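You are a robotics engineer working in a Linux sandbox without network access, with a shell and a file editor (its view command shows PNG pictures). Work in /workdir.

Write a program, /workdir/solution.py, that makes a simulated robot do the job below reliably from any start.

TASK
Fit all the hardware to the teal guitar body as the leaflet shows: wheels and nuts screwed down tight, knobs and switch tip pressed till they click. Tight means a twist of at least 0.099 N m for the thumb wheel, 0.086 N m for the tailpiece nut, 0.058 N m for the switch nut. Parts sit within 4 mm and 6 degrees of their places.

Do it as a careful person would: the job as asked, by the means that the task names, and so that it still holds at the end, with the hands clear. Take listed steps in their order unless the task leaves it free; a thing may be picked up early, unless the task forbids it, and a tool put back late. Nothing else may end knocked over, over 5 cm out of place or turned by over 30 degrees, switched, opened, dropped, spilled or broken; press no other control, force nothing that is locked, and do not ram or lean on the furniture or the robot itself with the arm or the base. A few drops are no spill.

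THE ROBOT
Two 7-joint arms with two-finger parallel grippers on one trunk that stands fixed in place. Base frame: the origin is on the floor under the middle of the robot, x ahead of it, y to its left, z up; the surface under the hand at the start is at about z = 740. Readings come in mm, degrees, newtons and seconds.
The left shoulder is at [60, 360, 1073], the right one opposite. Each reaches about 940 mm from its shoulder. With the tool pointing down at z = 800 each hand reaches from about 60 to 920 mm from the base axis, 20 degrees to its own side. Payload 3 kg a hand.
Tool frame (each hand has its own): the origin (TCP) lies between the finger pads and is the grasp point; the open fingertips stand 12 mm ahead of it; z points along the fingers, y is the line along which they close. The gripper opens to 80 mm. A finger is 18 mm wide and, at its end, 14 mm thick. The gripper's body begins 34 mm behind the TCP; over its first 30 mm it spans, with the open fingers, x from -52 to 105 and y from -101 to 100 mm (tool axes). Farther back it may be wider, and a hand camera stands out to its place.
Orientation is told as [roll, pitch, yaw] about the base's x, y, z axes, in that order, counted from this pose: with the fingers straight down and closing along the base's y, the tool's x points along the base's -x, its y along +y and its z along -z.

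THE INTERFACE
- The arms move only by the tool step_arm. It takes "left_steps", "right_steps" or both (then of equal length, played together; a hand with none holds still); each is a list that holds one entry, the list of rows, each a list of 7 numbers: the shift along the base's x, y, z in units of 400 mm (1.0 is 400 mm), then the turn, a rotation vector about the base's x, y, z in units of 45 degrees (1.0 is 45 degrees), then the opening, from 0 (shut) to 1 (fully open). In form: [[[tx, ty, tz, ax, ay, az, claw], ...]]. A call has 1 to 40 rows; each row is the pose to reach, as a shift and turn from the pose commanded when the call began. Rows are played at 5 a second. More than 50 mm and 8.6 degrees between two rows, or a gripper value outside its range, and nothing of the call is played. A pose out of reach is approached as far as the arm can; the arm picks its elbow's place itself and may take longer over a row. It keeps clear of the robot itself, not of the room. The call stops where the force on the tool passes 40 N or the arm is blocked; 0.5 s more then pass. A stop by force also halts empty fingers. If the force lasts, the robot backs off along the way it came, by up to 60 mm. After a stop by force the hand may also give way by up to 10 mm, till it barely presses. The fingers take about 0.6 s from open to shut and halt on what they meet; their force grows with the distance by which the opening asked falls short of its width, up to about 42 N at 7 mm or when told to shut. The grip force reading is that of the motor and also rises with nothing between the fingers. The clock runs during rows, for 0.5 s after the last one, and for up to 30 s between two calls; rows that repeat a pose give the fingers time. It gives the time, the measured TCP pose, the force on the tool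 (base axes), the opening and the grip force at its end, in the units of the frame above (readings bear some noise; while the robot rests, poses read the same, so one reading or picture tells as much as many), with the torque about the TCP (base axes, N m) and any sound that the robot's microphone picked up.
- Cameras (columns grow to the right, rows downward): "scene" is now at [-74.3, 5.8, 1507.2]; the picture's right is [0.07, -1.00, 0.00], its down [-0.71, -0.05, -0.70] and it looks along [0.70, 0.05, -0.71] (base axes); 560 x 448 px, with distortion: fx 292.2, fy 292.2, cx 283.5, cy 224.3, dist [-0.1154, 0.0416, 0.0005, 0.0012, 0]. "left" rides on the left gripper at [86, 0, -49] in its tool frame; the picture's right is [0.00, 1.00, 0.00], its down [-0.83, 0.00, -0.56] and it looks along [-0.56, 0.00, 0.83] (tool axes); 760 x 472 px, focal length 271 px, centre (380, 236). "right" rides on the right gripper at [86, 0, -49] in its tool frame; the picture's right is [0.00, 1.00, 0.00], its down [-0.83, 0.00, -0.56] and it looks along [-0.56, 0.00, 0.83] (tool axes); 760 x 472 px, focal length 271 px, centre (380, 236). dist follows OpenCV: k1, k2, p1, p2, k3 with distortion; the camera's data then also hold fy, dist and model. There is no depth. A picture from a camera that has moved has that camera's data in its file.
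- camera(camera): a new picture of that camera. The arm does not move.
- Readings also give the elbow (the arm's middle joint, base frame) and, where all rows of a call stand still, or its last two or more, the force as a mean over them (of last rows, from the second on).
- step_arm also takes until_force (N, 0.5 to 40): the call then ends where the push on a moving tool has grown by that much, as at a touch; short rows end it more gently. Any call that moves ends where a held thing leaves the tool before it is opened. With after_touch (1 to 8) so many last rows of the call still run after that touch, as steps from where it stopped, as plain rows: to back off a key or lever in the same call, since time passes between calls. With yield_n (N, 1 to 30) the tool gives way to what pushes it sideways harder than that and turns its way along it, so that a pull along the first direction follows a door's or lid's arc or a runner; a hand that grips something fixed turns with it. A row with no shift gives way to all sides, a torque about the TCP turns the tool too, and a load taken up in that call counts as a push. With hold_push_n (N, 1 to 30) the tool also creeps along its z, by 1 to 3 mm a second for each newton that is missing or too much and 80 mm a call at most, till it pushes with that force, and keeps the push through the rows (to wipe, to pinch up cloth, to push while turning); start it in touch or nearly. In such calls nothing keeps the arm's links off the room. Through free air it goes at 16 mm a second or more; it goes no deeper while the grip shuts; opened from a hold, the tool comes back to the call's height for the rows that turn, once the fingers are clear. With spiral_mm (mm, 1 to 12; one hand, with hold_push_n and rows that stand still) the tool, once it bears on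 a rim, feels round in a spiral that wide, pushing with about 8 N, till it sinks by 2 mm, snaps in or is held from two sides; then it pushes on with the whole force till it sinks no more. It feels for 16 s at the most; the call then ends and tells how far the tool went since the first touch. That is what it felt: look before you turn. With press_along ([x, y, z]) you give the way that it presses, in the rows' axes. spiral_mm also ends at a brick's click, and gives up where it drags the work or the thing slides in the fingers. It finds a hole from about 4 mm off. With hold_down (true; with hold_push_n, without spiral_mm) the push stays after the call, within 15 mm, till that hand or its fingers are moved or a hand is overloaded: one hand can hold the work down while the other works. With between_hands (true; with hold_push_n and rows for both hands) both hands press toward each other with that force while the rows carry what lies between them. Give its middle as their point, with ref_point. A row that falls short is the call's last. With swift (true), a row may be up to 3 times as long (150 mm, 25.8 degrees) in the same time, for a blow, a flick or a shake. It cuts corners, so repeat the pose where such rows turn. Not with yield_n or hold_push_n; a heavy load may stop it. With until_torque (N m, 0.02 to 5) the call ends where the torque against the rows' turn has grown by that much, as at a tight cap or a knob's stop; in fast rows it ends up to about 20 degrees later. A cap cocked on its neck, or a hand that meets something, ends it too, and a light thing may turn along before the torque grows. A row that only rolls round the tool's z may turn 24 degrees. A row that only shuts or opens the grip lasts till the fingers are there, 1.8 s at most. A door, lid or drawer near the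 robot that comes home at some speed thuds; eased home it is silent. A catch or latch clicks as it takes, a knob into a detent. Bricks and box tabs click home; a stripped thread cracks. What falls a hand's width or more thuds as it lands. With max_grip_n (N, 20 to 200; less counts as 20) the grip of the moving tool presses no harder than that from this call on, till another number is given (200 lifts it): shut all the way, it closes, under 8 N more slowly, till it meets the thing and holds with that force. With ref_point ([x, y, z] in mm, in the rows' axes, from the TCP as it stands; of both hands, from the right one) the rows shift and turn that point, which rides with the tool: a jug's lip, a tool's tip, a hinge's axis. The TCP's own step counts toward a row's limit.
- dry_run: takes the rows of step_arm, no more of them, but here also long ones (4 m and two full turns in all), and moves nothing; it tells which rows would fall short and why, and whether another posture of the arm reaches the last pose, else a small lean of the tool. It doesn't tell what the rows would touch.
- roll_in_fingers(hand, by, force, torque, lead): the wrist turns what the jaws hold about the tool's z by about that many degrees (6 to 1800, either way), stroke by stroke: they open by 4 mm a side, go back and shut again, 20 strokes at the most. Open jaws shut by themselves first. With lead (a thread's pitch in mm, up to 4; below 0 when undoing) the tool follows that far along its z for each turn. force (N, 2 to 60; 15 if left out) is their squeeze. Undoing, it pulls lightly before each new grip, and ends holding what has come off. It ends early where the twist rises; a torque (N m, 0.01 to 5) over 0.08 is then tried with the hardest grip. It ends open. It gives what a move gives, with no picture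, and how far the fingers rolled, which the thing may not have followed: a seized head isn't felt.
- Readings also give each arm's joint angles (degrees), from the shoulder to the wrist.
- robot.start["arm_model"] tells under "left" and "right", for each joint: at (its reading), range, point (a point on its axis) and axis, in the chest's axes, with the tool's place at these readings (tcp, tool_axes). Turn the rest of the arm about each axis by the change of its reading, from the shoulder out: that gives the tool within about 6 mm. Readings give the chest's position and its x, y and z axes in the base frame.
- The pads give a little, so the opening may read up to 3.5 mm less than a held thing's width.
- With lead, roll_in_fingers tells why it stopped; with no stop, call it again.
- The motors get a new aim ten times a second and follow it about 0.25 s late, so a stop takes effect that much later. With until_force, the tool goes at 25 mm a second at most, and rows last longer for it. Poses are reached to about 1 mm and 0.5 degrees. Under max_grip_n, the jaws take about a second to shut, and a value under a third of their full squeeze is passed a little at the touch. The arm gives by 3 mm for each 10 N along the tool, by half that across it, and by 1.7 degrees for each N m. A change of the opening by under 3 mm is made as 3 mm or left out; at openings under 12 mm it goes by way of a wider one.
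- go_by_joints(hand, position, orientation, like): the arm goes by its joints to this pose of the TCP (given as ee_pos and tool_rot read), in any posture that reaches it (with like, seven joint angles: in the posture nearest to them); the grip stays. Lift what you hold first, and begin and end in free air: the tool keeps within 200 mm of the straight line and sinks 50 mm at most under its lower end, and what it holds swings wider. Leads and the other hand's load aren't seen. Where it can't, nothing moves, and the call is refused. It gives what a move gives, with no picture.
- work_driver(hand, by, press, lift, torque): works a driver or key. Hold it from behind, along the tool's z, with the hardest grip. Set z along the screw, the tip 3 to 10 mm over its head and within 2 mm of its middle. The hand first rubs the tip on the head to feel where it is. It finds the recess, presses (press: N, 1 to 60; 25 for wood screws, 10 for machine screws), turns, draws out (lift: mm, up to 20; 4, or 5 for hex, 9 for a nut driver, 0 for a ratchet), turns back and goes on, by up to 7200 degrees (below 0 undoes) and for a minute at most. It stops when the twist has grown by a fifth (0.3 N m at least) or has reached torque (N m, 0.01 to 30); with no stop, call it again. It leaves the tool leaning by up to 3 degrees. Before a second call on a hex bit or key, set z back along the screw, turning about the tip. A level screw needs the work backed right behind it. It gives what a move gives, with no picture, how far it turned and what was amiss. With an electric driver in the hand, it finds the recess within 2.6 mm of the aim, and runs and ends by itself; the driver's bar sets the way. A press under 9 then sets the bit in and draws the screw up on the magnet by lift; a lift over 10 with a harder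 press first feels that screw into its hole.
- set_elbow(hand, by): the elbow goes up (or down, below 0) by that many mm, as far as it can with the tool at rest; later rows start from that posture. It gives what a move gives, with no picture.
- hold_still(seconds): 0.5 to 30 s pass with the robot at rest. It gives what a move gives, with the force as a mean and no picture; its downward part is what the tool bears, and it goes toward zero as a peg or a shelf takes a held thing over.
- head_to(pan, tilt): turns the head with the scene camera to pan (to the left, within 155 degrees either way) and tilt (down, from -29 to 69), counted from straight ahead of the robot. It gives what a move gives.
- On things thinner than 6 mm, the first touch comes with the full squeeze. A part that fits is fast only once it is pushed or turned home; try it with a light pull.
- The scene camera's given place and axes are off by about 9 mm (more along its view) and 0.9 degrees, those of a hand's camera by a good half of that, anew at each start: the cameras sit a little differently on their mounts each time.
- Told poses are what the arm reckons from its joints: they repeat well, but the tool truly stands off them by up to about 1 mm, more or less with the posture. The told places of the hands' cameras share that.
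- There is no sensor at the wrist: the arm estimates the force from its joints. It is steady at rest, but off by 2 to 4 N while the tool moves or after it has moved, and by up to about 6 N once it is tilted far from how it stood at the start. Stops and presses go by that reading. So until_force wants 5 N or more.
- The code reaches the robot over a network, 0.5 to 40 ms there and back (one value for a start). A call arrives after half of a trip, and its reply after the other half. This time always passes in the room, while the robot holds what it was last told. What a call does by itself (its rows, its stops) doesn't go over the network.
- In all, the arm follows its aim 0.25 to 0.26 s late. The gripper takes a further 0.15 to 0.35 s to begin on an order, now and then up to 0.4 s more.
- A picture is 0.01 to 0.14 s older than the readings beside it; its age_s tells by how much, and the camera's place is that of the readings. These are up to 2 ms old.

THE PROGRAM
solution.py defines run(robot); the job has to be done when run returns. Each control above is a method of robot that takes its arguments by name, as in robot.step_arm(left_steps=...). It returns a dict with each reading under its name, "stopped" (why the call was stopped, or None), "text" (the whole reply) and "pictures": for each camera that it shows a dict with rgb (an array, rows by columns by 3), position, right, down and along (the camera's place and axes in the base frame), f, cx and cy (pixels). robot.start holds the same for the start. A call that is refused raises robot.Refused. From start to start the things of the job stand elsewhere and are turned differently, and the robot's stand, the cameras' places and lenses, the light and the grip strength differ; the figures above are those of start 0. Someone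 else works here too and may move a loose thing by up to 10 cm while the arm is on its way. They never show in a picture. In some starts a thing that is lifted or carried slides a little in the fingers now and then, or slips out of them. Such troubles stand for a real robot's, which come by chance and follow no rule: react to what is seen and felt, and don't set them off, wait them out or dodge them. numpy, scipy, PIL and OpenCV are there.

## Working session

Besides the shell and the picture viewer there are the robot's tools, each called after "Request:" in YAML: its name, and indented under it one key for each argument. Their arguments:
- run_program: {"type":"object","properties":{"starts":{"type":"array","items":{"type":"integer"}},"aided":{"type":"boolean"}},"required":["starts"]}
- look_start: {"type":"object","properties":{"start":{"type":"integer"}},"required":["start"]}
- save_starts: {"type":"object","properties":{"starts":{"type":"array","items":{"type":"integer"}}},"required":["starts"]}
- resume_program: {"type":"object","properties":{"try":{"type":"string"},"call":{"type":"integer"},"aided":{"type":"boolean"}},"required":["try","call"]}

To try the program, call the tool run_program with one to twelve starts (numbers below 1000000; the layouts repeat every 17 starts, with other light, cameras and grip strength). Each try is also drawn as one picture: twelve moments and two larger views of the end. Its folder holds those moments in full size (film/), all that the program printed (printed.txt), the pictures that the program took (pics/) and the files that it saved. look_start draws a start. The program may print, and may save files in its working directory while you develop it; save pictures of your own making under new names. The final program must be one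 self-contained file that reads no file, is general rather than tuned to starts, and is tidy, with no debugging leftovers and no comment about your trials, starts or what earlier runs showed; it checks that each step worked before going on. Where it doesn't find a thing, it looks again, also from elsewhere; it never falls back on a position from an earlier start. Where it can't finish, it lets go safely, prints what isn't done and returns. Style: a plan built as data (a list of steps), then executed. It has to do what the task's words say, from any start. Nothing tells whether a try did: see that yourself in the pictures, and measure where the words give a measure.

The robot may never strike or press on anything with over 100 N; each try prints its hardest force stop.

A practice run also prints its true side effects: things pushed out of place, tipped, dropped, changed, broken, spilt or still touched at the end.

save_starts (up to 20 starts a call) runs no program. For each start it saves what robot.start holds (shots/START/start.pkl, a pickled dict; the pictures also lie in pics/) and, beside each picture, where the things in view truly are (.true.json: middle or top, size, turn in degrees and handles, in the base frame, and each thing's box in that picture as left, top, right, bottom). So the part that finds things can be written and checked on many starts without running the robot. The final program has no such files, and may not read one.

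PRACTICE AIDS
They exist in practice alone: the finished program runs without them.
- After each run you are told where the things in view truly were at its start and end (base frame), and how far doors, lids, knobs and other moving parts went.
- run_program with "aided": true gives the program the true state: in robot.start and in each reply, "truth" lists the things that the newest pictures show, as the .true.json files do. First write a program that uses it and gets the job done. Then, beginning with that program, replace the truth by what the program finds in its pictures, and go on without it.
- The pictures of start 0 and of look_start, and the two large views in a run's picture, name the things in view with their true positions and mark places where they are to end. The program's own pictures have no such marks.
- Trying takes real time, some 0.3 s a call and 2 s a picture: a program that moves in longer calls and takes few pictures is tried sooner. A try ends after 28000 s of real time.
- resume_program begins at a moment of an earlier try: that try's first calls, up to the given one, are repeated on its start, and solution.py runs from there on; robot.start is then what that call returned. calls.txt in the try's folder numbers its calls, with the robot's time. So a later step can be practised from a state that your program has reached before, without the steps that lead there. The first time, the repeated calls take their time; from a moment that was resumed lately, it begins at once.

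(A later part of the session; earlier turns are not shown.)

```bash
cd /workdir; cat src/50_arm.py src/60_bench.py
```

```text
# ---------------------------------------------------------------------------------------------
# The arms
# ---------------------------------------------------------------------------------------------

FULL_GRIP, FIRM_GRIP, LIGHT_GRIP = 200, 34, 20
TOUCH = 7.0


class Trouble(Exception):
    """Something didn't go as it should."""


class Arm:
    """One arm. `held` is the part in its fingers, in the tool's frame."""

    def __init__(self, robot, side):
        self.robot, self.side, self.sign = robot, side, 1 if side == 'left' else -1
        self.shoulder = np.array([60, 360 * self.sign, 1073])
        self.mid_wrist = -45 * self.sign
        self.rest = np.array([330.0, 560 * self.sign, 1000, 0, 0])
        self.mount, self.held, self.clicked = np.zeros(6), None, False
        self.read(robot.start)
        self.opening, self.plain_joints = self.gap, self.joints

    def read(self, reply):
        at, angles, self.joints, force, torque, self.gap = (reply[f'{self.side}_{name}'] for name in (
            'ee_pos', 'tool_rot', 'joint angles', 'ft_force', 'ft_torque', 'finger_gap'))
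        self.tool = pose(at)
        self.tool[:3, :3] = Rotation.from_euler('xyz', angles, degrees=True).as_matrix() * (-1, 1, -1)
        wound = self.bearing(at) + self.sign * self.joints[6]
        self.aim = np.r_[at, wound + wrap(angles[2] - wound), angles[1]]
        self.push, self.twist = force[2], torque[2]
        self.clicked |= any(row.startswith('heard') and ('snap' in row or 'click' in row)
                            for row in reply['text'].splitlines())

    def bearing(self, point):
        return np.degrees(np.arctan2(point[1] - self.shoulder[1], point[0] - self.shoulder[0]))

    def winding(self, aim):
        """How far the wrist is wound from the middle of its range at the aim."""
        tool = tool_pose(aim)
        wrist = carry(tool, (0, 0, -210))
        forearm = (wrist - self.shoulder - (0, 0, 0.2 * apart(wrist, self.shoulder))) @ tool[:3, :2]
        plain = aim[3] - self.bearing(wrist)
        return plain + wrap(np.degrees(np.arctan2(-forearm[1], -forearm[0])) - plain) - self.mid_wrist

    def wind(self, aim):
        """The aim, with its yaw counted as the wrist has to wind for it."""
        return aim - (0, 0, 0, 360 * round(self.winding(aim) / 360), 0)

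    def reaches(self, aim, spare=1.0):
        """Whether the aim lies within the arm's reach and the wrist's range, with something to spare."""
        tool = tool_pose(aim)
        wrist = carry(tool, (0, 0, -210)) - self.shoulder
        along = wrist @ tool[:3, 2]
        stretch = np.hypot(along, np.linalg.norm(wrist - along * tool[:3, 2]) - 88)
        return (214 + 10 * spare < stretch < 718 - 10 * spare and abs(self.winding(aim)) < 158 - 20 * spare
                and self.sign * aim[1] > -320)

    def rows(self, stations):
        """The rows that lead to the stations. A turn of over 180 degrees keeps its sense."""
        rows = []
        for aim in stations:
            turn = Rotation.from_matrix(tool_pose(aim)[:3, :3] @ self.tool[:3, :3].T).as_rotvec(degrees=True)
            if abs(aim[3] - self.aim[3]) > 150 and turn[2] * (aim[3] - self.aim[3]) < 0:
                turn *= 1 - 360 / np.linalg.norm(turn)
            rows.append([*(aim[:3] - self.aim[:3]) / 400, *turn / 45])
        return rows

    def steps(self, rows):
        return {f'{self.side}_steps': [[[*map(float, row), float(np.clip(self.opening / 80, 0, 1))] for row in rows]]}

    def can_follow(self, aims):
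        rows = self.rows(between([self.aim, *aims], 150, 45))
        return len(rows) <= 40 and 'fall short' not in self.robot.dry_run(**self.steps(rows))['text']

    def play(self, rows, **options):
        """Plays the rows, and tells whether they ran to their end."""
        try:
            reply = self.robot.step_arm(**self.steps(rows), **options)
        except self.robot.Refused as refusal:
            raise Trouble(f'a move was refused: {refusal}') from refusal
        self.read(reply)
        if self.held and self.gap < 3:
            name, self.held = self.held.kind.name, None
            raise Trouble(f'the {name} has left the fingers')
        return not reply['stopped']

    def spans(self, width):
        """Whether the shut fingers have a thing of that width between them."""
        return width - 4 < self.gap < width + 2.5

    def go(self, *aims, stride=35.0, swing=8.0, **options):
        """Moves through the aims, and tells whether it did so without a stop."""
        stations = between([self.aim, *aims], stride, swing)
        return all(self.play(self.rows(stations[first:first + 25]), **options) for first in range(0, len(stations), 25))

    def move(self, *aims, **options):
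        """Moves through the aims in free air, and makes sure that it has arrived."""
        if not self.go(*aims, **options):
            raise Trouble(f'the {self.side} hand was stopped on its way')
        if np.abs(self.aim - aims[-1]).max() > 8:
            raise Trouble(f'the {self.side} hand fell short of its aim')

    def feel_to(self, *aims, stride=5.0):
        """Moves slowly through the aims till it touches something. Tells whether it met nothing."""
        return self.go(*aims, stride=stride, until_force=TOUCH)

    def roll(self, by, sink=0.0, swing=23.0):
        """Turns the upright hand about its own axis, and lets it sink as it turns."""
        last = np.r_[0, 0, -sink / 400, -self.tool[:3, 2] * by / 45]
        if not self.play(np.linspace(0, last, int(abs(by) / swing) + 2)[1:]):
            raise Trouble(f'the {self.side} hand was stopped as it turned')

    def unwind(self):
        """Goes to rest by the joints, in the posture that the arm began with."""
        with contextlib.suppress(self.robot.Refused):
            self.read(self.robot.go_by_joints(hand=self.side, position=self.rest[:3].tolist(), orientation=[0, 0, 0],
                                              like=list(self.plain_joints)))

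    def stay(self, count=1, **options):
        return self.play(np.zeros((count, 6)), **options)

    def open(self, gap):
        self.held, self.opening = None, min(gap, 80.0)
        self.stay(2)

    def close(self, force=FULL_GRIP):
        """Shuts the fingers. A jolt halts them, so they may have to be told again."""
        self.opening = 0.0
        for _ in range(3):
            if self.stay(3, max_grip_n=force):
                break

    def look(self):
        self.stay()
        return View(self.robot.camera(camera=self.side)['pictures'][self.side], self.aim[:3], self.gap, self.mount)


def camera_aim(eye, yaw, pitch):
    """The aim that brings the hand's camera to the given point."""
    return np.r_[np.subtract(eye, carry(tool_pose((0, 0, 0, yaw, pitch)), HAND_CAMERA[:3, 3])), yaw, pitch]


def backed(aim, height):
    """The aim, drawn back along the fingers till the TCP is at least at that height."""
    along = tool_pose(aim)[:3, 2]
    return aim + np.r_[along, 0, 0] * max(0.0, height - aim[2]) / along[2]


def lifted(aim, by):
    return aim + (0, 0, by, 0, 0)


# ---------------------------------------------------------------------------------------------
# What is known of the table, and planning among those things
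# ---------------------------------------------------------------------------------------------

CARRY_LEVEL = BODY_TOP + 42
STEEPEST, FLATTEST = 50, -30


@dataclass(frozen=True)
class Grip:
    """A way to take a part: the tool's yaw from the part's, a skew on top of that, and its pitch.

    The TCP lies `along` from the part's middle, and the open fingers leave `room` on each side.
    A part that is put down from this grip is tilted less by `righting`.
    """
    turn: float
    pitch: float = 0.0
    skew: float = 0.0
    along: float = 0.0
    room: float = 7.0
    righting: int = 0

    def aim(self, part):
        height = part.kind.extent(part.tilt)[2]
        hold = 0.6 * height if part.tilt == 90 or self.righting else part.kind.hold
        (_, _, base), (x, y, _) = carry(part.ground @ pose(yaw=self.turn), [(self.along, 0, z) for z in (0, 0.7 * height)])
        lowest = (base if part.on_body else TABLE) + fingers_below(self.pitch) + 0.8
        return np.array([x, y, max(base + hold, lowest), heading(part.ground) + self.turn + self.skew, self.pitch])

    def opening(self, part):
        width, skew = part.kind.extent(part.tilt)[0 if self.turn % 180 else 1], np.radians(abs(self.skew))
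        return min(80, round(width / np.cos(skew) + FINGER_WIDTH * np.tan(skew) + 2 * self.room))

    def held(self, part, aim):
        """The part in the tool's frame, once the fingers have closed at the aim and squared it."""
        tool, (x, _, z) = tool_pose(aim), part.ground[:3, 2] @ pose(yaw=aim[3])[:3, :3]
        squared = part.kind.lying(part.tilt, yaw=-self.turn)
        centred = pose(-squared.middle) @ squared.frame
        frame = np.linalg.inv(tool) @ pose(part.middle, aim[3], np.degrees(np.arctan2(x, z))) @ centred
        frame[1, 3] -= within(tool, part.middle)[1]
        return Part(part.kind, frame, part.tilt - self.righting)


def grips_of(part, pitches, skews=(0,), alongs=(0,)):
    """Groups of grips with these pitches, skews and offsets at which the fingers span the part, the plainest first."""
    turns = (90, 270) if part.kind.long else range(0, 360, 90 if part.turns else 15)
    ways = sorted(itertools.product(pitches, skews, alongs), key=lambda way: np.abs(way).sum())
    return [[Grip(turn, pitch, *way, room) for turn in turns
             for way in set(itertools.product((skew, -skew), (along, -along)))]
            for (pitch, skew, along), room in itertools.product(ways, (12, 7, 4) if part.askew else (7, 4))]


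def useful_grips(part):
    """Groups of grips with which the part can be set in or, where it has fallen over, be righted."""
    if part.askew:
        return []
    if part.tilt == 0:
        return grips_of(part, (0, 10, -10, 20, -20))
    if part.tilt == part.kind.tilt:
        return [[Grip(0, STEEPEST)]]
    turns = range(0, 360, part.turns or 15)
    return [[Grip(turn, STEEPEST, along=5, room=room, righting=90) for turn in turns] for room in (7, 4)]


def moving_grips(part):
    """Groups of grips with which the part can be moved to another spot."""
    alongs = (0,) if part.tilt == 90 else (0, 15, 30) if part.kind.long else (0, 6)
    return grips_of(part, (0, 10, -10, 20, -20, 30, -28, 38, 46, 50), (0, 20, 35, 50) if part.turns else (0,), alongs)


class Bench:
    """The body, the loose parts and the fixed things, and ways for a hand among them.

    `misses` are parts that were taken to be there and could not be had; `level` is the height
    at which a hand passes over everything.
    """

    def __init__(self):
        self.body, self.front, self.sides, self.leaflet = None, None, None, None
        self.loose, self.fixtures, self.stand, self.lumps = [], [], [], []
        self.caution, self.level, self.out_of_reach, self.misses = 1.0, CARRY_LEVEL, [], []

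    def furnish(self, front, sides, leaflet, width):
        """Takes note of the table, and of the wall, the sill and the leaflet with its prop, with margins."""
        self.front, self.sides = front, sides
        self.leaflet = span((0, 195), (-width / 2, width / 2), (0, 300)).placed(leaflet)
        self.fixtures = [span((front + 595, 2000), (-2000, 2000), (0, 2000)),
                         span((front + 534, 2000), (leaflet[1, 3], 2000), (847, 888))]
        self.fixtures += [span((-4, depth), (-half, half), (-8, 301)).placed(leaflet @ LEAFLET_FACE)
                          for depth, half in ((12, width / 2 + 3), (180, width / 2 - 80))]

    def note_parts(self, parts):
        """Takes these as the loose parts. A part that lies on its stand tells where that is."""
        self.loose = parts
        for part in parts:
            if part.on_stand and part.score > 0.45:
                self.stand = [Solid(size, pose((*part.middle[:2], TABLE))) for size in ((60, 9), (24, 26))]

    def parts_of(self, kind, least):
        """The loose parts of a kind that have at least that score."""
        return [part for part in self.loose if part.kind is kind and part.score > least]

    def exchange(self, part, *others):
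        """Takes these, or nothing, in the place of a loose part."""
        self.note_parts([known for known in self.loose if known is not part] + list(others))

    def as_known(self, part):
        """The part as it was put down, where its two ends look alike."""
        exchanged = any(known.kind is part.kind and apart(known.middle, part.middle) < 22
                        and known.frame[:3, 2] @ part.frame[:3, 2] < -0.5 for known in self.loose)
        return part.reversed if exchanged and not part.kind.spots else part

    def may_lie(self, part):
        """Whether a loose part can lie like that: on bare table, on its stand, on the body or in a pocket."""
        point, (x, y, base) = part.middle[None], part.ground[:3, 3]
        if sum(miss.kind is part.kind and np.linalg.norm(miss.middle - point) < 4 for miss in self.misses) > 1:
            return False
        if part.askew:
            return part.on_body and -4 < self.body.gap_to(part.outer_points) < 4 and part.ground[2, 2] > 0.5
        if not part.on_body:
            return (self.front < x < self.front + 590 and self.sides[0] < y < self.sides[1]
                    and self.body.off_outline(point)[0] > 4 and self.leaflet.distance(point)[0] > 2
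                    and (part.on_stand or all(solid.distance(point)[0] > 0 for solid in self.stand)))
        pocket = self.body.pocket_at(point[0]) if part.solid.round else None
        return (abs(base - (pocket or self.body).frame[2, 3]) < 3 and self.body.off_outline(point)[0] < 0
                and all(solid.distance(point)[0] > 4 for solid in self.body.solids))

    @property
    def solids(self):
        loose = [part.solid for part in self.loose if part.score > 0.45]
        return self.fixtures + self.stand + self.lumps + loose + (self.body.solids if self.body else [])

    def clearance(self, aims, opening, held=None):
        """The least room round the hand and what it holds, at these aims.

        Room over the table counts tenfold, as its height is well known.
        """
        points = hand_points(round(opening))
        points = np.vstack([points, held.solid.surface(8)]) if held else points
        points = np.vstack([carry(tool_pose(aim), points) for aim in aims])
        low = points[points[:, 2] < self.level + 10]
        rooms = [30, 10 * (points[:, 2].min() - TABLE)] + [solid.distance(points).min() for solid in self.fixtures]
        if len(low) and self.body:
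            rooms.append(self.body.room(low).min())
            bounds = span(*zip(low.min(0), low.max(0)))
            rooms += [solid.distance(low).min() for solid in self.solids[len(self.fixtures):]
                      if bounds.distance(solid.frame[None, :3, 3])[0] < 30 + max(solid.size)]
        return min(rooms)

    def above(self, aim, held=None):
        """The aim, drawn back till the hand and what it holds pass over everything."""
        points = hand_points(40) if held is None else np.vstack([hand_points(40), held.solid.surface(30)])
        return backed(aim, aim[2] + self.level - carry(tool_pose(aim), points)[:, 2].min())

    def approach_room(self, arm, aim, opening):
        """The room that the open hand has on its way down to the aim; none at all where it doesn't reach."""
        top = self.above(aim)
        if not (arm.reaches(aim, self.caution) and arm.reaches(top, self.caution / 2)) or any(
                other is arm and (np.abs(goal - top) < 25).all() for other, goal in self.out_of_reach):
            return -np.inf
        room = self.clearance([aim], opening)
        if room < -3:
            return room
        return min(room, self.clearance(between([aim, top], 20, 1), opening))

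    def route(self, arm, goal, opening):
        """Aims that lead the hand from where it is to the goal, clear of everything."""
        start, level = arm.aim, max(arm.aim[2], goal[2])
        need = min(6, *(self.clearance([aim], opening, arm.held) - 1 for aim in (start, goal)))
        depths = (420, 520) if self.front is None else self.front + np.array([300, 220, 140, 60])
        detours = [[np.r_[x, start[1], level, a[3:]], np.r_[x, goal[1], level, b[3:]]]
                   for a, b in ((start, goal), (start, start), (goal, goal)) for x in depths]
        for spare in (0.0, None):
            for detour in [[]] + detours:
                stations = between([start, *detour, goal], 20, 10)
                if ((spare is None or all(arm.reaches(aim, spare) for aim in stations))
                        and all(self.clearance([aim], opening, arm.held) >= need for aim in stations)
                        and arm.can_follow([*detour, goal])):
                    return [*detour, goal]
        self.out_of_reach.append((arm, goal))
        raise Trouble(f'no way is clear for the {arm.side} hand')

    def best_grip(self, arm, part, grips):
        """Of these grips the one with most room that winds the wrist least, or None."""
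        def merit(grip):
            aim = arm.wind(grip.aim(part))
            room = self.approach_room(arm, aim, grip.opening(part))
            return -np.inf if room < 2.5 * self.caution else min(room, grip.room - 0.7) - abs(aim[3] - arm.bearing(aim)) / 150
        merits = [merit(grip) for grip in grips]
        return grips[int(np.argmax(merits))] if np.isfinite(max(merits)) else None

    def seat_aim(self, arm, step, held, yaw, height):
        """The aim that brings the held part to a height over its place, as far as the fingers allow."""
        aim = arm.wind(aim_of(self.body.frame @ step.frame(height, yaw) @ np.linalg.inv(held.frame)))
        return lifted(aim, max(0, self.body.frame[2, 3] + fingers_below(aim[4]) + 0.9 - aim[2]))

    def seat_yaw(self, arm, step, held, least):
        """The yaw on the body at which that hand sets the held part in best, with at least that room; or None."""
        def merit(yaw):
            aim = self.seat_aim(arm, step, held, yaw, step.start)
            over = self.seat_aim(arm, step, held, yaw, CARRY_LEVEL - BODY_TOP)
            room = self.approach_room(arm, aim, held.width + 5) if arm.reaches(over) else -np.inf
            view_off = apart(carry(pose(aim[:3], aim[3]), (60, 0, 0)), self.body.frame[:3, 3])
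            return -np.inf if room < least else min(room, 7) - view_off / 60 - abs(aim[3] - arm.bearing(aim)) / 150
        yaws = range(0, 360, 15) if step.kind.solid.round else (0, 180)
        merits = [merit(yaw) for yaw in yaws]
        return yaws[int(np.argmax(merits))] if np.isfinite(max(merits)) else None

    def useful_grip(self, arms, part, step):
        """An arm and a grip that take the part and set it in or right it; or None."""
        for arm, grips in itertools.product(arms, useful_grips(part)):
            grip = self.best_grip(arm, part, grips)
            if grip and (grip.righting or self.seat_yaw(arm, step, grip.held(part, grip.aim(part)), 0) is not None):
                return arm, grip
        return None

    def put_downs(self, arm, held, near):
        """Aims at which the hand can put the held part on bare table, nearest first, and the part as it would lie."""
        _, _, _, turn, pitch = aim_of(np.linalg.inv(held.ground))
        pitch = np.clip(pitch, FLATTEST, STEEPEST)
        in_hand = replace(held, frame=tool_pose((0, 0, 0, turn, pitch)) @ held.frame)
        bottom = carry(in_hand.frame, held.kind.solid.corners())[:, 2].min()
        offset = np.r_[-in_hand.middle[:2], max(0.3 - bottom, fingers_below(pitch) + 0.8)]
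        spots = level_grid((self.front + 210, np.mean(self.sides)), (130, np.ptp(self.sides) / 2 - 90), 28, TABLE + 4)
        spots = spots.reshape(-1, 3)
        room = np.min([self.body.off_outline(spots)] + [solid.distance(spots) for solid in (self.leaflet, *self.solids)],
                      axis=0) - max(held.kind.solid.size) / 2
        costs = np.linalg.norm(spots[:, :2] - near[:2], axis=1) - 6 * np.minimum(room, 45)
        for spot in spots[[i for i in np.argsort(costs) if room[i] > 12]]:
            for yaw in sorted(range(-180, 180, 30), key=abs):
                part = held.kind.lying(held.tilt, (*spot[:2], TABLE), yaw)
                aim = arm.wind(np.r_[carry(part.ground, offset), yaw + turn, pitch])
                if arm.reaches(aim, 2) and self.approach_room(arm, aim, min(80, held.width + 20)) > 5:
                    yield aim, part

    def way_to_take(self, arms, part, step):
        """An arm and a grip for the part, and an aim to put it down at if it can't be set in at once; or None."""
        useful = self.useful_grip(arms, part, step)
        if useful and not useful[1].righting:
            return (*useful, None)
        daring, others = copy.copy(self), copy.copy(self)
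        daring.caution, others.loose = 0.25, [other for other in self.loose if other is not part]
        ways = ((arm, bench.best_grip(arm, part, grips))
                for bench, arm, grips in itertools.product((self, daring), arms, moving_grips(part)))
        near = (part.middle + 2 * carry(self.body.frame, (*step.place, 0))) / 3
        for arm, grip in itertools.chain([useful] if useful else [], ways):
            put_downs = others.put_downs(arm, grip.held(part, grip.aim(part)), near) if grip else ()
            for aim, staged in itertools.islice(put_downs, 0, 600, 1 if part.turns or grip is None or grip.righting else 5):
                if others.useful_grip(arms, staged, step):
                    return arm, grip, aim
        return None

    def viewpoint(self, arms, point, eye):
        """An arm and an aim that have the point in sight from near the eye; or None."""
        ways = [(arm, arm.wind(self.above(np.r_[carry(pose(point, yaw), (shift, 0, 0)), yaw, pitch])))
                for arm in arms for yaw in range(0, 360, 20) for pitch, shift in ((0, 0), (25, 0), (50, 0), (50, 45))]
        ways.sort(key=lambda way: np.linalg.norm(carry(tool_pose(way[1]), HAND_CAMERA[:3, 3]) - eye) + 25 * arms.index(way[0]))
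        return next((way for way in ways if self.approach_room(*way, 80) > 8), None)

    def upright_aims(self, arm, step, height, opening):
        """The longest run of yaws at which the upright hand has room over the step's place, as aims."""
        at = carry(self.body.frame, (*step.place, height))
        aims = [np.r_[at, arm.bearing(at) + wound, 0] for wound in arm.mid_wrist + np.arange(-144, 145, 12)]
        free = [arm.reaches(aim, 0.5) and arm.reaches(self.above(aim), 0.5)
                and self.clearance([aim, lifted(aim, 15)], opening) > 1 for aim in aims]
        runs = [[aim for aim, _ in run] for fits, run in itertools.groupby(zip(aims, free), lambda pair: pair[1]) if fits]
        return max(runs, key=len, default=[])
```

```bash
cd /workdir; head -c 29000 src/70_job.py
```

```text
# ---------------------------------------------------------------------------------------------
# The job
# ---------------------------------------------------------------------------------------------

TRIES = 6
SPOT_CONTRAST = 0.27


class Job:
    """`arm` is the arm at work. Parts of the `upset` kinds may have fallen, and may lie any way up."""

    def __init__(self, robot):
        self.robot, self.bench = robot, Bench()
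        self.arms = [Arm(robot, 'left'), Arm(robot, 'right')]
        self.to_do, self.upset = list(PLAN), set()

    # Getting about

    def arms_near(self, point):
        return sorted(self.arms, key=lambda arm: apart(arm.shoulder, point))

    def withdraw(self, arm):
        """Draws the hand up from among the things."""
        top = self.bench.above(arm.aim, arm.held)
        if top[2] > arm.aim[2] + 2:
            arm.go(top, stride=20)

    def drive(self, arm, goal, opening):
        """Takes the hand to the goal. A shoulder that has wound up is unwound first, far from the leaflet."""
        self.withdraw(arm)
        if abs(arm.joints[0]) > 120 and self.bench.front:
            note('unwind', arm.side, arm.joints)
            arm.go(np.r_[min(arm.aim[0], self.bench.front + 150), arm.aim[1], arm.rest[2], arm.aim[3:]])
            arm.unwind()
        arm.opening = arm.opening if opening is None else opening
        arm.move(*self.bench.route(arm, goal, arm.gap if opening is None else opening))

    def park(self, arm):
        if np.abs(arm.aim - arm.rest).max() > 10:
            self.drive(arm, arm.rest, None)

    def travel(self, arm, goal, opening=None):
        """Parks the other arm and takes this hand to the goal."""
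        self.park(self.arms[arm is self.arms[0]])
        self.arm = arm
        self.drive(arm, goal, opening)

    def look_from(self, eye, pitch, yaw=0.0, opening=80, arm=None):
        """A view from that point, or from as near to it as the hand has room and reach."""
        arm = arm or self.arms_near(eye)[0]
        wanted = camera_aim(eye, yaw, pitch)
        for aim in np.linspace(wanted, (450, 300 * arm.sign, *wanted[2:]), 15):
            if arm.reaches(aim, 0.5) and self.bench.clearance([aim], opening) > 15:
                break
        self.travel(arm, aim, opening)
        return arm.look()

    # Looking

    def spot_body(self):
        """Roughly where the body lies, as the scene camera sees it with the arms out of the way."""
        for arm in self.arms:
            self.park(arm)
        for pan, tilt in ((0, 50), (30, 45), (-30, 45), (0, 65)):
            self.robot.head_to(pan=pan, tilt=tilt)
            centre = spot_teal(View(self.robot.camera(camera='scene')['pictures']['scene']))
            if centre is not None:
                return centre
        raise Trouble('the guitar body is not in sight')

    def calibrate_camera(self, arm):
        """Finds the body, and how this hand's camera sits on its mount. Gives a view of the body."""
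        for height in (190, 170, 210):
            centre = self.spot_body() if self.bench.body is None or height != 190 else self.bench.body.frame[:3, 3]
            views = [self.look_from(carry(pose(centre, yaw), (-85, 0, height)), 0, yaw, opening, arm)
                     for yaw, opening in ((0, 80), (-90 * arm.sign, 24))]
            mount, body = mount_from_pads(views), Body(None)
            views[0].remount(mount)
            body.frame, _ = body.search(views[0], centre[:2], 90, range(0, 360, 3))
            mount, share = calibrate(views, body, mount)
            note('calibrated', arm.side, mount, share, body.frame[:3, 3], heading(body.frame))
            if share > 0.68:
                arm.mount, self.bench.body = mount, body
                return views[0]
        raise Trouble(f"the {arm.side} camera doesn't show the guitar body clearly")

    def survey(self):
        """Finds the body, the table, the leaflet and the loose parts."""
        bench = self.bench
        middle = [self.calibrate_camera(arm) for arm in self.arms]
        x, y = bench.body.frame[:2, 3]
        views = {sign: [self.look_from((x + dx, y + sign * dy, z), pitch) for dx, dy, z, pitch in
                        ((-140, 140, 1010, 25), (-75, 350, 1070, 20))] for sign in (-1, 1)}
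        wide = [views[-1][1], views[1][1]]
        front = find_table_front(wide, bench.body) or find_table_front(
            [self.look_from((x - 170, y + dy, 1030), 20) for dy in (300, -300)], bench.body)
        if front is None:
            raise Trouble("the table's edge is not in sight")
        sides = [find_table_side(views[sign], front, y, sign) for sign in (-1, 1)]
        leaflet, share = find_leaflet(middle + wide, front + 600, bench.body)
        note('room', front, sides, leaflet[:2, 3], heading(leaflet), share)
        if share > 0.5:
            bench.furnish(front, sides, leaflet, 420)
        else:
            bench.furnish(front, sides, pose((front + 365, y, TABLE)), 700)
        for sign in (1, -1):
            views[sign].append(self.look_from((x + 75, y + sign * 350, 1020), 0))
            self.take_stock(views[sign], (front + 295, y + sign * 290), (295, 290))

    def take_stock(self, views, centre, half, on_body=False):
        """Brings the list of loose parts up to date within a patch of the table or of the body."""
        bench, wanted = self.bench, [step.kind for step in self.to_do]
        screens, patches = bench.body.bulk, [(centre, half, TABLE)]
        if on_body:
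            floors = [carry(bench.body.frame, pocket.frame[:3, 3]) for pocket in POCKETS]
            screens, patches = screens + bench.body.solids, [(centre, half, BODY_TOP)] + [(at[:2], 36, at[2]) for at in floors]
        models = [kind.lying(tilt) for kind in KINDS if kind in wanted and (kind in self.upset or not on_body)
                  for tilt in (0, 90) if tilt == kind.tilt or kind in self.upset and kind.may_tip]
        known = [appraise(part, views, screens) if (np.abs(part.middle[:2] - centre) < half).all()
                 and part.on_body == on_body else part for part in bench.loose]
        found = [bench.as_known(part) for patch in patches for part in find_parts(views, models, *patch, bench.may_lie, screens)]
        bench.note_parts(likeliest(known + found, wanted))
        for kind in self.upset if on_body else ():
            if len(bench.parts_of(kind, 0.62)) < wanted.count(kind):
                bench.note_parts(likeliest([*bench.loose, *find_askew(views, kind, bench.body, bench.may_lie)], wanted))
        note('stock', [(part.kind.name, part.tilt + part.askew, *part.middle.round().tolist(), round(part.score, 2)) for part in bench.loose])

    def look_round(self, point):
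        """Takes stock of the table round a point, from two sides."""
        views = [self.look_from((point[0] + dx, point[1] + dy, z), pitch)
                 for dx, dy, z, pitch in ((-110, 50, 980, 10), (-20, -50, 970, 25))]
        self.take_stock(views, point[:2], (150, 170))

    def look_again(self, part):
        """Takes stock of the body or the table, wherever the part was last seen."""
        if part.on_body:
            self.look_over_body()
        else:
            self.look_round(part.middle)

    def searches(self, kind):
        """The looks that cover the table and the body, beginning near the hand."""
        middle = self.bench.body.frame[1, 3]
        patches = [(self.bench.front + dx, middle + dy) for dx in (130, 400) for dy in (400, 140, -140, -400)]
        way = [self.arm.aim]
        while patches:
            patches.sort(key=lambda patch: apart(patch, way[-1]))
            way.append(patches.pop(0))
            yield functools.partial(self.look_round, way[-1])
        yield self.look_over_body

    def find(self, kind, searches):
        """The likeliest loose part of a kind, first of all one on the body. While one is missing, it is searched for."""
        while len(self.bench.parts_of(kind, 0.45)) < [step.kind for step in self.to_do].count(kind):
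            self.upset.add(kind)
            search = next(searches, None)
            if search is None:
                break
            search()
        if not self.bench.parts_of(kind, 0):
            raise Trouble(f'no {kind.name} is in sight')
        return max(self.bench.parts_of(kind, 0), key=lambda part: part.score + (part.on_body and part.score > 0.5))

    def look_over_body(self):
        """Finds the body anew, wherever it has gone, and any loose part that lies on it."""
        body, views = self.bench.body, []
        for along, back, height in ((-70, 60, 180), (70, 60, 180), (0, 100, 230)):
            view = self.look_from(carry(body.frame, (along, 0, height)) - (back, 0, 0), 10)
            frame, share = body.track(view, body.frame)
            if share < 0.6:
                frame, share = body.search(view, body.frame[:2, 3], 130, heading(body.frame) + np.arange(-60, 61, 3))
            note('body anew', frame[:3, 3], heading(frame), share)
            if share > 0.55:
                body.frame, views = frame, views + [view]
            if len(views) == 2:
                break
        if not views:
            raise Trouble('the guitar body is not where it was')
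        self.take_stock(views, body.frame[:2, 3], (200, 200), on_body=True)

    def track_body(self, view, doubtful=()):
        """Follows the body's small shifts in a close view. The doubtful solids may stand on it."""
        body = self.bench.body
        body.doubtful = doubtful
        frame, share = body.track(view, pose((*body.frame[:2, 3], BODY_TOP), heading(body.frame)))
        note('track', frame[:3, 3], heading(frame), share)
        if share < 0.45:
            raise Trouble('the guitar body is not where it was')
        body.frame = frame

    def which_way_up(self, part):
        """The part as it really lies, judged by the end at which its hole or its poles show."""
        face, guesses, contrasts = 1 if part.kind.spots[0][2] else -1, (part, part.reversed), {}
        for side in (face, -face):
            way = self.bench.viewpoint(self.arms_near(part.middle), part.middle, carry(part.ground, (100 * side, 0, 130)))
            if way is None or max(contrasts.values(), default=0) > 1.5 * SPOT_CONTRAST:
                break
            self.travel(*way, 80)
            view = self.arm.look()
            sight = (view.eye - part.middle) / np.linalg.norm(view.eye - part.middle)
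            for guess in guesses:
                if face * guess.frame[:3, 2] @ sight > 0.35:
                    contrast = spot_contrast(refine(guess, [view], reaches=(7, 5, 3, 2, 1.5)), view)
                    contrasts[guess] = max(contrast, contrasts.get(guess, 0))
        note('which way', part.kind.name, part.tilt, [round(contrasts.get(guess, -1), 2) for guess in guesses])
        best = max(guesses, key=lambda guess: contrasts.get(guess, SPOT_CONTRAST))
        self.bench.exchange(part, best)
        return best

    def inspect(self, arm, part):
        """Looks closely at a loose part. Gives it as it really is and lies, or None if it is gone."""
        view, base = arm.look(), part.ground[2, 3]
        screens = self.bench.body.bulk + self.bench.body.solids

        def fitted(kind, near):
            guess = near if part.askew else kind.lying(part.tilt, (*near.middle[:2], base), heading(part.ground))
            reaches = (7, 5, 3, 2, 1.5) if near is part else (4, 3, 2, 1.5)
            return appraise(refine(guess, [view], screens, reaches, (1.5,) * 6 if part.askew else None), [view], screens)
        nearby = [part, *itertools.islice(propose(view, part, part.middle[:2], 16, base), 0 if part.askew else 4)]
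        match, fit = max(((shape_match(fit, view, screens)[0], fit) for fit in (fitted(part.kind, near) for near in nearby)),
                         key=lambda pair: pair[0])
        trusted = part.score > 0.65
        fit.score = max(fit.score, 0.8 * match * trusted)
        rivals = [fitted(kind, fit) for kind in KINDS if kind is not part.kind and kind.solid.round == part.solid.round
                  and np.allclose(kind.solid.half[:2], part.solid.half[:2], rtol=0.3) and not (part.tilt or part.on_body)]
        best = max([fit, *rivals], key=lambda guess: guess.score + 0.1 * (trusted and guess is fit))
        note('inspect', part.kind.name, best.middle, best.middle - part.middle, round(match, 2), [(g.kind.name, round(g.score, 2)) for g in [fit, *rivals]])
        seen = [best] if best.score > 0.4 else []
        self.bench.exchange(part, *seen)
        return best if seen else None

    def height_in_place(self, arm, step, heights):
        """The height at which the view shows the step's part at its place, near one of these; or None."""
        view, body = arm.look(), self.bench.body
        self.track_body(view, [step.kind.solid.placed(step.frame(height)) for height in heights])
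        screens = body.bulk + [solid.placed(body.frame) for solid in body.parts.values()]
        fits = [refine(Part(step.kind, body.frame @ step.frame(height)), [view], screens, (4, 3, 2, 1.5),
                       (0.7, 0.7, 1.5, 0.01, 0.7, 0.7)) for height in heights]
        match, fit = max(((shape_match(fit, view, screens)[0], fit) for fit in fits), key=lambda pair: pair[0])
        match += 0.2 * (step.kind.colour == 'orange') * (colour_match(fit, view) - 0.3)
        x, y, height = within(body.frame, fit.frame[:3, 3])
        note('in place', step.kind.name, round(match, 2), np.array([x - step.place[0], y - step.place[1], height]))
        return height if match > 0.48 and apart((x, y), step.place) < 2.5 else None

    # Handling

    def pick_up(self, step):
        """Gets a part for the step into a hand that can set it in, moving or righting it first if need be."""
        bench, searches = self.bench, self.searches(step.kind)
        for _ in range(TRIES + 4):
            part = self.find(step.kind, searches)
            if part.kind.spots and not part.askew and (part.tilt or part.kind in self.upset):
                part = self.which_way_up(part)
            way = bench.way_to_take(self.arms_near(part.middle), part, step)
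            if way is None:
                if part.solid.round and (pocket := bench.body.pocket_at(part.middle)):
                    self.draw_to_middle(part, pocket)
                part.score = min(part.score, 0.4)
                bench.misses.append(part)
                self.look_again(part)
                continue
            arm, grip, put_down = way
            note('way', step.kind.name, part.middle, part.tilt, arm.side, grip, put_down)
            aim = arm.wind(grip.aim(part))
            self.travel(arm, bench.above(aim), grip.opening(part))
            if not arm.feel_to(backed(aim, aim[2] + 42)):
                raise Trouble(f'something stands in the way to the {step.kind.name}')
            seen = self.inspect(arm, part)
            if seen is None:
                bench.misses.append(part)
                self.look_again(part)
            elif (seen.kind is part.kind and apart(seen.middle, part.middle) < 6
                  and abs(wrap(heading(seen.ground) - heading(part.ground))) < 15):
                self.take(arm, seen, grip)
                if put_down is None:
                    bench.level = CARRY_LEVEL
                    return arm
                self.put_down(arm, put_down)
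        raise Trouble(f'the {step.kind.name} could not be picked up')

    def draw_to_middle(self, part, pocket):
        """Presses on a part that lies at a pocket's wall, and draws it to where the fingers can get round it."""
        offset, leeway = within(pocket.frame, part.middle)[:2], pocket.half[:2] - (15.5, 10.5)
        start = np.clip(offset, -leeway, leeway)
        start, end = (carry(pocket.frame, (*at, 0))[:2] for at in (start, np.clip(start - offset, -leeway, leeway)))
        ways = [(arm, arm.wind(np.r_[start, part.top + FINGERTIP + 4, heading(pocket.frame) + turn, 0]))
                for arm in self.arms_near(part.middle) for turn in (90, -90)]
        arm, aim = max(ways, key=lambda way: min(self.bench.approach_room(*way, 0), 0.5) - abs(way[0].winding(way[1])) / 500)
        note('drag', offset, arm.side, aim)
        self.travel(arm, self.bench.above(aim), 0)
        if arm.feel_to(aim) and not arm.feel_to(lifted(aim, -9), stride=2):
            arm.go(np.r_[end, arm.aim[2:]], stride=2, hold_push_n=10)
        arm.go(lifted(arm.aim, 15))

    def take(self, arm, part, grip):
        """Lowers the open hand round the part, shuts it and lifts."""
        aim = arm.wind(grip.aim(part))
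        if not arm.feel_to(backed(aim, aim[2] + 35), aim) and arm.aim[2] > aim[2] + 1.5:
            raise Trouble(f'the fingers met something beside the {part.kind.name}')
        if part.top < aim[2] - fingers_below(aim[4]) + 2:
            arm.go(lifted(aim, -1.3))
        held = grip.held(part, arm.aim)
        arm.close()
        note('took', part.kind.name, arm.aim - aim, arm.gap)
        self.bench.exchange(part)
        if not (arm.gap > 0.6 * held.width if grip.skew or part.askew else arm.spans(held.width)):
            arm.open(grip.opening(part))
            raise Trouble(f'the fingers did not get hold of the {part.kind.name}')
        arm.held = held
        arm.move(lifted(aim, 12), self.bench.above(lifted(aim, 12), held), stride=15)

    def put_down(self, arm, aim):
        """Puts the held part down at the aim, and notes where it lies."""
        held = arm.held
        self.travel(arm, self.bench.above(lifted(aim, 12), held))
        arm.feel_to(lifted(aim, 12), aim)
        if arm.aim[2] > aim[2] + 12:
            self.bench.lumps.append(Solid((30, 20), pose((*aim[:2], TABLE))))
            raise Trouble('something lies where a part was to be put down')
        at, yaw = carry(arm.tool, held.middle), heading(arm.tool @ held.ground)
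        arm.open(arm.gap + 14)
        self.withdraw(arm)
        self.bench.loose.append(held.kind.lying(held.tilt, (*at[:2], TABLE), yaw))
        self.look_round(at)

    def check_hold(self, arm, view):
        """Corrects how the part sits in the fingers, where the view shows that clearly."""
        fit = refine(Part(arm.held.kind, view.tool @ arm.held.frame), [view], (), (8, 6, 4, 3, 2, 1.5),
                     (1.5, 1.5, 1.0, 0.01, 2, 0.5))
        match, _ = shape_match(fit, view)
        seen = Part(fit.kind, np.linalg.inv(view.tool) @ fit.frame)
        note('hold', round(match, 2), seen.middle - arm.held.middle,
             Rotation.from_matrix(seen.frame[:3, :3] @ arm.held.frame[:3, :3].T).as_rotvec(degrees=True), arm.gap)
        if match > 0.4:
            arm.held = replace(arm.held, frame=pose((seen.middle - arm.held.middle) * (1, 0, 1)) @ arm.held.frame)
        view.blinds += [fit.solid]

    def set_in(self, arm, step):
        """Sets the held part in at its place and lets go of it."""
        bench = self.bench
        yaw = bench.seat_yaw(arm, step, arm.held, -2)
        if yaw is None:
            raise Trouble(f'there is no room to set the {step.kind.name} in')

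        def aim(height):
            return bench.seat_aim(arm, step, arm.held, yaw, height)

        def depth():
            return within(bench.body.frame, carry(arm.tool, arm.held.frame[:3, 3]))[2]
        for _ in range(3):
            over = aim(CARRY_LEVEL - BODY_TOP)
            self.travel(arm, np.r_[over[:4], max(over[4], 0)])
            view = arm.look()
            self.check_hold(arm, view)
            self.track_body(view)
            over = aim(CARRY_LEVEL - BODY_TOP)
            arm.move(over)
            sank = arm.feel_to(aim(step.entry + 3)) and arm.feel_to(aim(step.start), stride=2)
            note('lowered', sank, depth(), arm.aim - aim(step.start), arm.push)
            if depth() > step.entry - 2:
                arm.stay(10, hold_push_n=8, spiral_mm=3, press_along=[0, 0, -1])
                note('spiral', depth(), arm.aim - aim(step.start), arm.push)
            if arm.aim[2] - aim(step.start)[2] < max(2.5, 0.4 * (step.entry - step.start)):
                arm.open(arm.gap + 6)
                arm.go(lifted(arm.aim, 12), bench.above(lifted(arm.aim, 12)), stride=15)
                return
            arm.go(over, stride=15)
        raise Trouble(f'the {step.kind.name} does not go in')

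    def hand_over_place(self, step, height, opening):
        """Brings an upright hand over the step's place. Gives the arm and the aims that it has room for."""
        choices = [(arm, self.bench.upright_aims(arm, step, height, opening)) for arm in self.arms]
        arm, aims = max(choices, key=lambda choice: min(len(choice[1]), 15) + 0.5 * (choice[0] is self.arm))
        if not aims:
            raise Trouble(f'no hand has room over the {step.kind.name}')
        centre = self.bench.body.frame[:3, 3]
        facing = min(aims, key=lambda aim: apart(carry(pose(aim[:3], aim[3]), (60, 0, 0)), centre)
                     + (0.3 * abs(aim[3] - arm.aim[3]) if arm is self.arm else 0))
        self.travel(arm, self.bench.above(facing), opening)
        return arm, aims

    def screw(self, step):
        """Runs the part down with a light grip, then tightens it till the twist is well over what is asked."""
        kind = step.kind
        width, lowest = kind.solid.size[0], step.seat + 0.3 * kind.solid.height + FINGERTIP
        arm, aims = self.hand_over_place(step, lowest, width + 8)
        height = self.height_in_place(arm, step, (step.start, step.seat))
        if height is None:
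            raise Trouble(f'the {kind.name} is not on its thread')
        first = np.r_[carry(self.bench.body.frame, (*step.place, lowest + step.lead)), aims[-1][3:]]
        sweep = first[3] - aims[0][3]
        arm.move(lifted(first, arm.aim[2] - first[2]))
        if not arm.feel_to(first):
            raise Trouble(f'the fingers met something beside the {kind.name}')

        def grasp(force):
            arm.close(force)
            if not arm.spans(width):
                raise Trouble(f'the fingers did not get hold of the {kind.name}')

        def stroke(force, by, swing):
            """Turns the part, and tells the twist that falls away as the fingers open."""
            if arm.aim[3] - by < first[3] - sweep - 2:
                arm.roll(first[3] - arm.aim[3], arm.aim[2] - first[2])
                arm.move(first)
            grasp(force)
            arm.roll(-by, step.lead * by / 360, swing)
            twist = arm.twist
            arm.open(width + 8)
            note('stroke', force, by, round(twist - arm.twist, 3), arm.aim[:3] - first[:3])
            return twist - arm.twist

        def pull():
            """Tries the part with a light pull. One that lies upside down sinks past the thread, and comes off."""
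            grasp(FIRM_GRIP)
            gripped = arm.aim
            if arm.feel_to(lifted(gripped, 8), stride=1) and arm.spans(width):
                loose = kind.lying(180 * sunk, carry(self.bench.body.frame, (*step.place, height)))
                arm.held = Grip(0).held(loose, gripped)
                raise Trouble(f'the {kind.name} does not take its thread')
            arm.open(width + 8)
            arm.move(gripped)
        turns, sunk = (step.start - step.seat) / step.lead + 0.3, height < (step.start + step.seat) / 2
        if sunk:
            pull()
        for force, share in ((FIRM_GRIP, 1), (FULL_GRIP, 0.3), (FULL_GRIP, 0.7)):
            for _ in range(int(np.ceil(360 * share * turns / sweep))):
                stroke(LIGHT_GRIP, sweep, 23)
            tight = (count for count in range(6) if stroke(force, 12, 2.5) > step.tight + 0.04)
            if len(list(itertools.islice(tight, 2))) == 2:
                self.withdraw(arm)
                return
            pull()
        raise Trouble(f'the {kind.name} does not come tight')

    def press(self, step):
        """Presses on the part with the shut fingers, harder and harder, till it clicks."""
        top = step.start + step.kind.solid.height + FINGERTIP
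        arm, _ = self.hand_over_place(step, top, 50)
        height = self.height_in_place(arm, step, (step.start, step.start + 4))
        if height is None:
            raise Trouble(f'the {step.kind.name} is not on its shaft')
        at = carry(self.bench.body.frame, (*step.place, top))
        arm.move(np.r_[at[:2], max(arm.aim[2], at[2] + 14), arm.aim[3:]])
        arm.close(LIGHT_GRIP)
        arm.feel_to(np.r_[at[:2], at[2] - 6, arm.aim[3:]], stride=2)
        for _ in range(25):
            note('press', arm.aim[2] - at[2], arm.push, arm.clicked)
            if arm.clicked or arm.push > 37 or not arm.go(lifted(arm.aim, -1.5)):
                break
        arm.go(np.r_[at[:2], at[2] + 20, arm.aim[3:]], stride=15)
        if not arm.clicked:
            raise Trouble(f'the {step.kind.name} did not click')

    def is_in(self, step, heights):
        """Looks whether the step's part is at its place, at about one of these heights."""
        arm, aims = self.hand_over_place(step, 35, 80)
        for aim in (None, aims[len(aims) // 4], aims[3 * len(aims) // 4]):
            if aim is not None:
                self.travel(arm, self.bench.above(aim))
            height = self.height_in_place(arm, step, heights)
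            if height is not None and min(heights) - 2.5 < height < max(heights) + 2.5:
                return True
        return False

    def recover(self, step, mishap):
        """Frees the hand and sees how things stand after a trouble. Tells whether the part is at its place."""
        self.upset.add(step.kind)
        self.bench.level = CARRY_LEVEL + (0 if step.kind.solid.round else 32)
        self.let_go()
        self.look_over_body()
        if self.is_in(step, (step.start, step.seat)):
            return True
        self.look_round(mishap)
        return False

    def carry_out(self, step):
        """Does one step of the plan, and tries again after a trouble."""
        mishap = None
        for _ in range(TRIES):
            try:
                if mishap is None or not self.recover(step, mishap):
                    for arm in self.arms:
                        arm.clicked = False
                    self.set_in(self.pick_up(step), step)
                if step.finish != 'rest':
                    getattr(self, step.finish)(step)
                if not self.is_in(step, (step.seat,)):
                    raise Trouble(f'the {step.kind.name} is not seated')
                self.bench.body.parts[step] = step.kind.solid.placed(step.frame(step.seat))
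                self.bench.level = CARRY_LEVEL
                self.to_do.remove(step)
                return
            except Trouble as trouble:
                print(f'{step.kind.name}: {trouble}; looking again')
                mishap = self.arm.aim[:3]
        raise Trouble(f'the {step.kind.name} could not be fitted')

    def let_go(self):
        """Frees the working hand: a held part goes on the table, anything else stays where it is."""
        arm = self.arm
        if arm.held is None and arm.opening == 0 and arm.gap > 3:
            arm.open(arm.gap + 8)
        self.withdraw(arm)
        for _ in range(3):
            if arm.held:
                with contextlib.suppress(Trouble, StopIteration):
                    self.put_down(arm, next(self.bench.put_downs(arm, arm.held, arm.aim))[0])


def run(robot):
    job = Job(robot)
    try:
        job.survey()
        for step in PLAN:
            job.carry_out(step)
            note('DONE', step.kind.name)
    except Trouble as trouble:
        print(f'Stopping: {trouble}.')
    with contextlib.suppress(Trouble):
        job.let_go()
    for arm in job.arms:
        with contextlib.suppress(Trouble):
            job.park(arm)
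    print('Not done: ' + ', '.join(step.kind.name for step in job.to_do) if job.to_do else 'All the hardware is fitted.')
```

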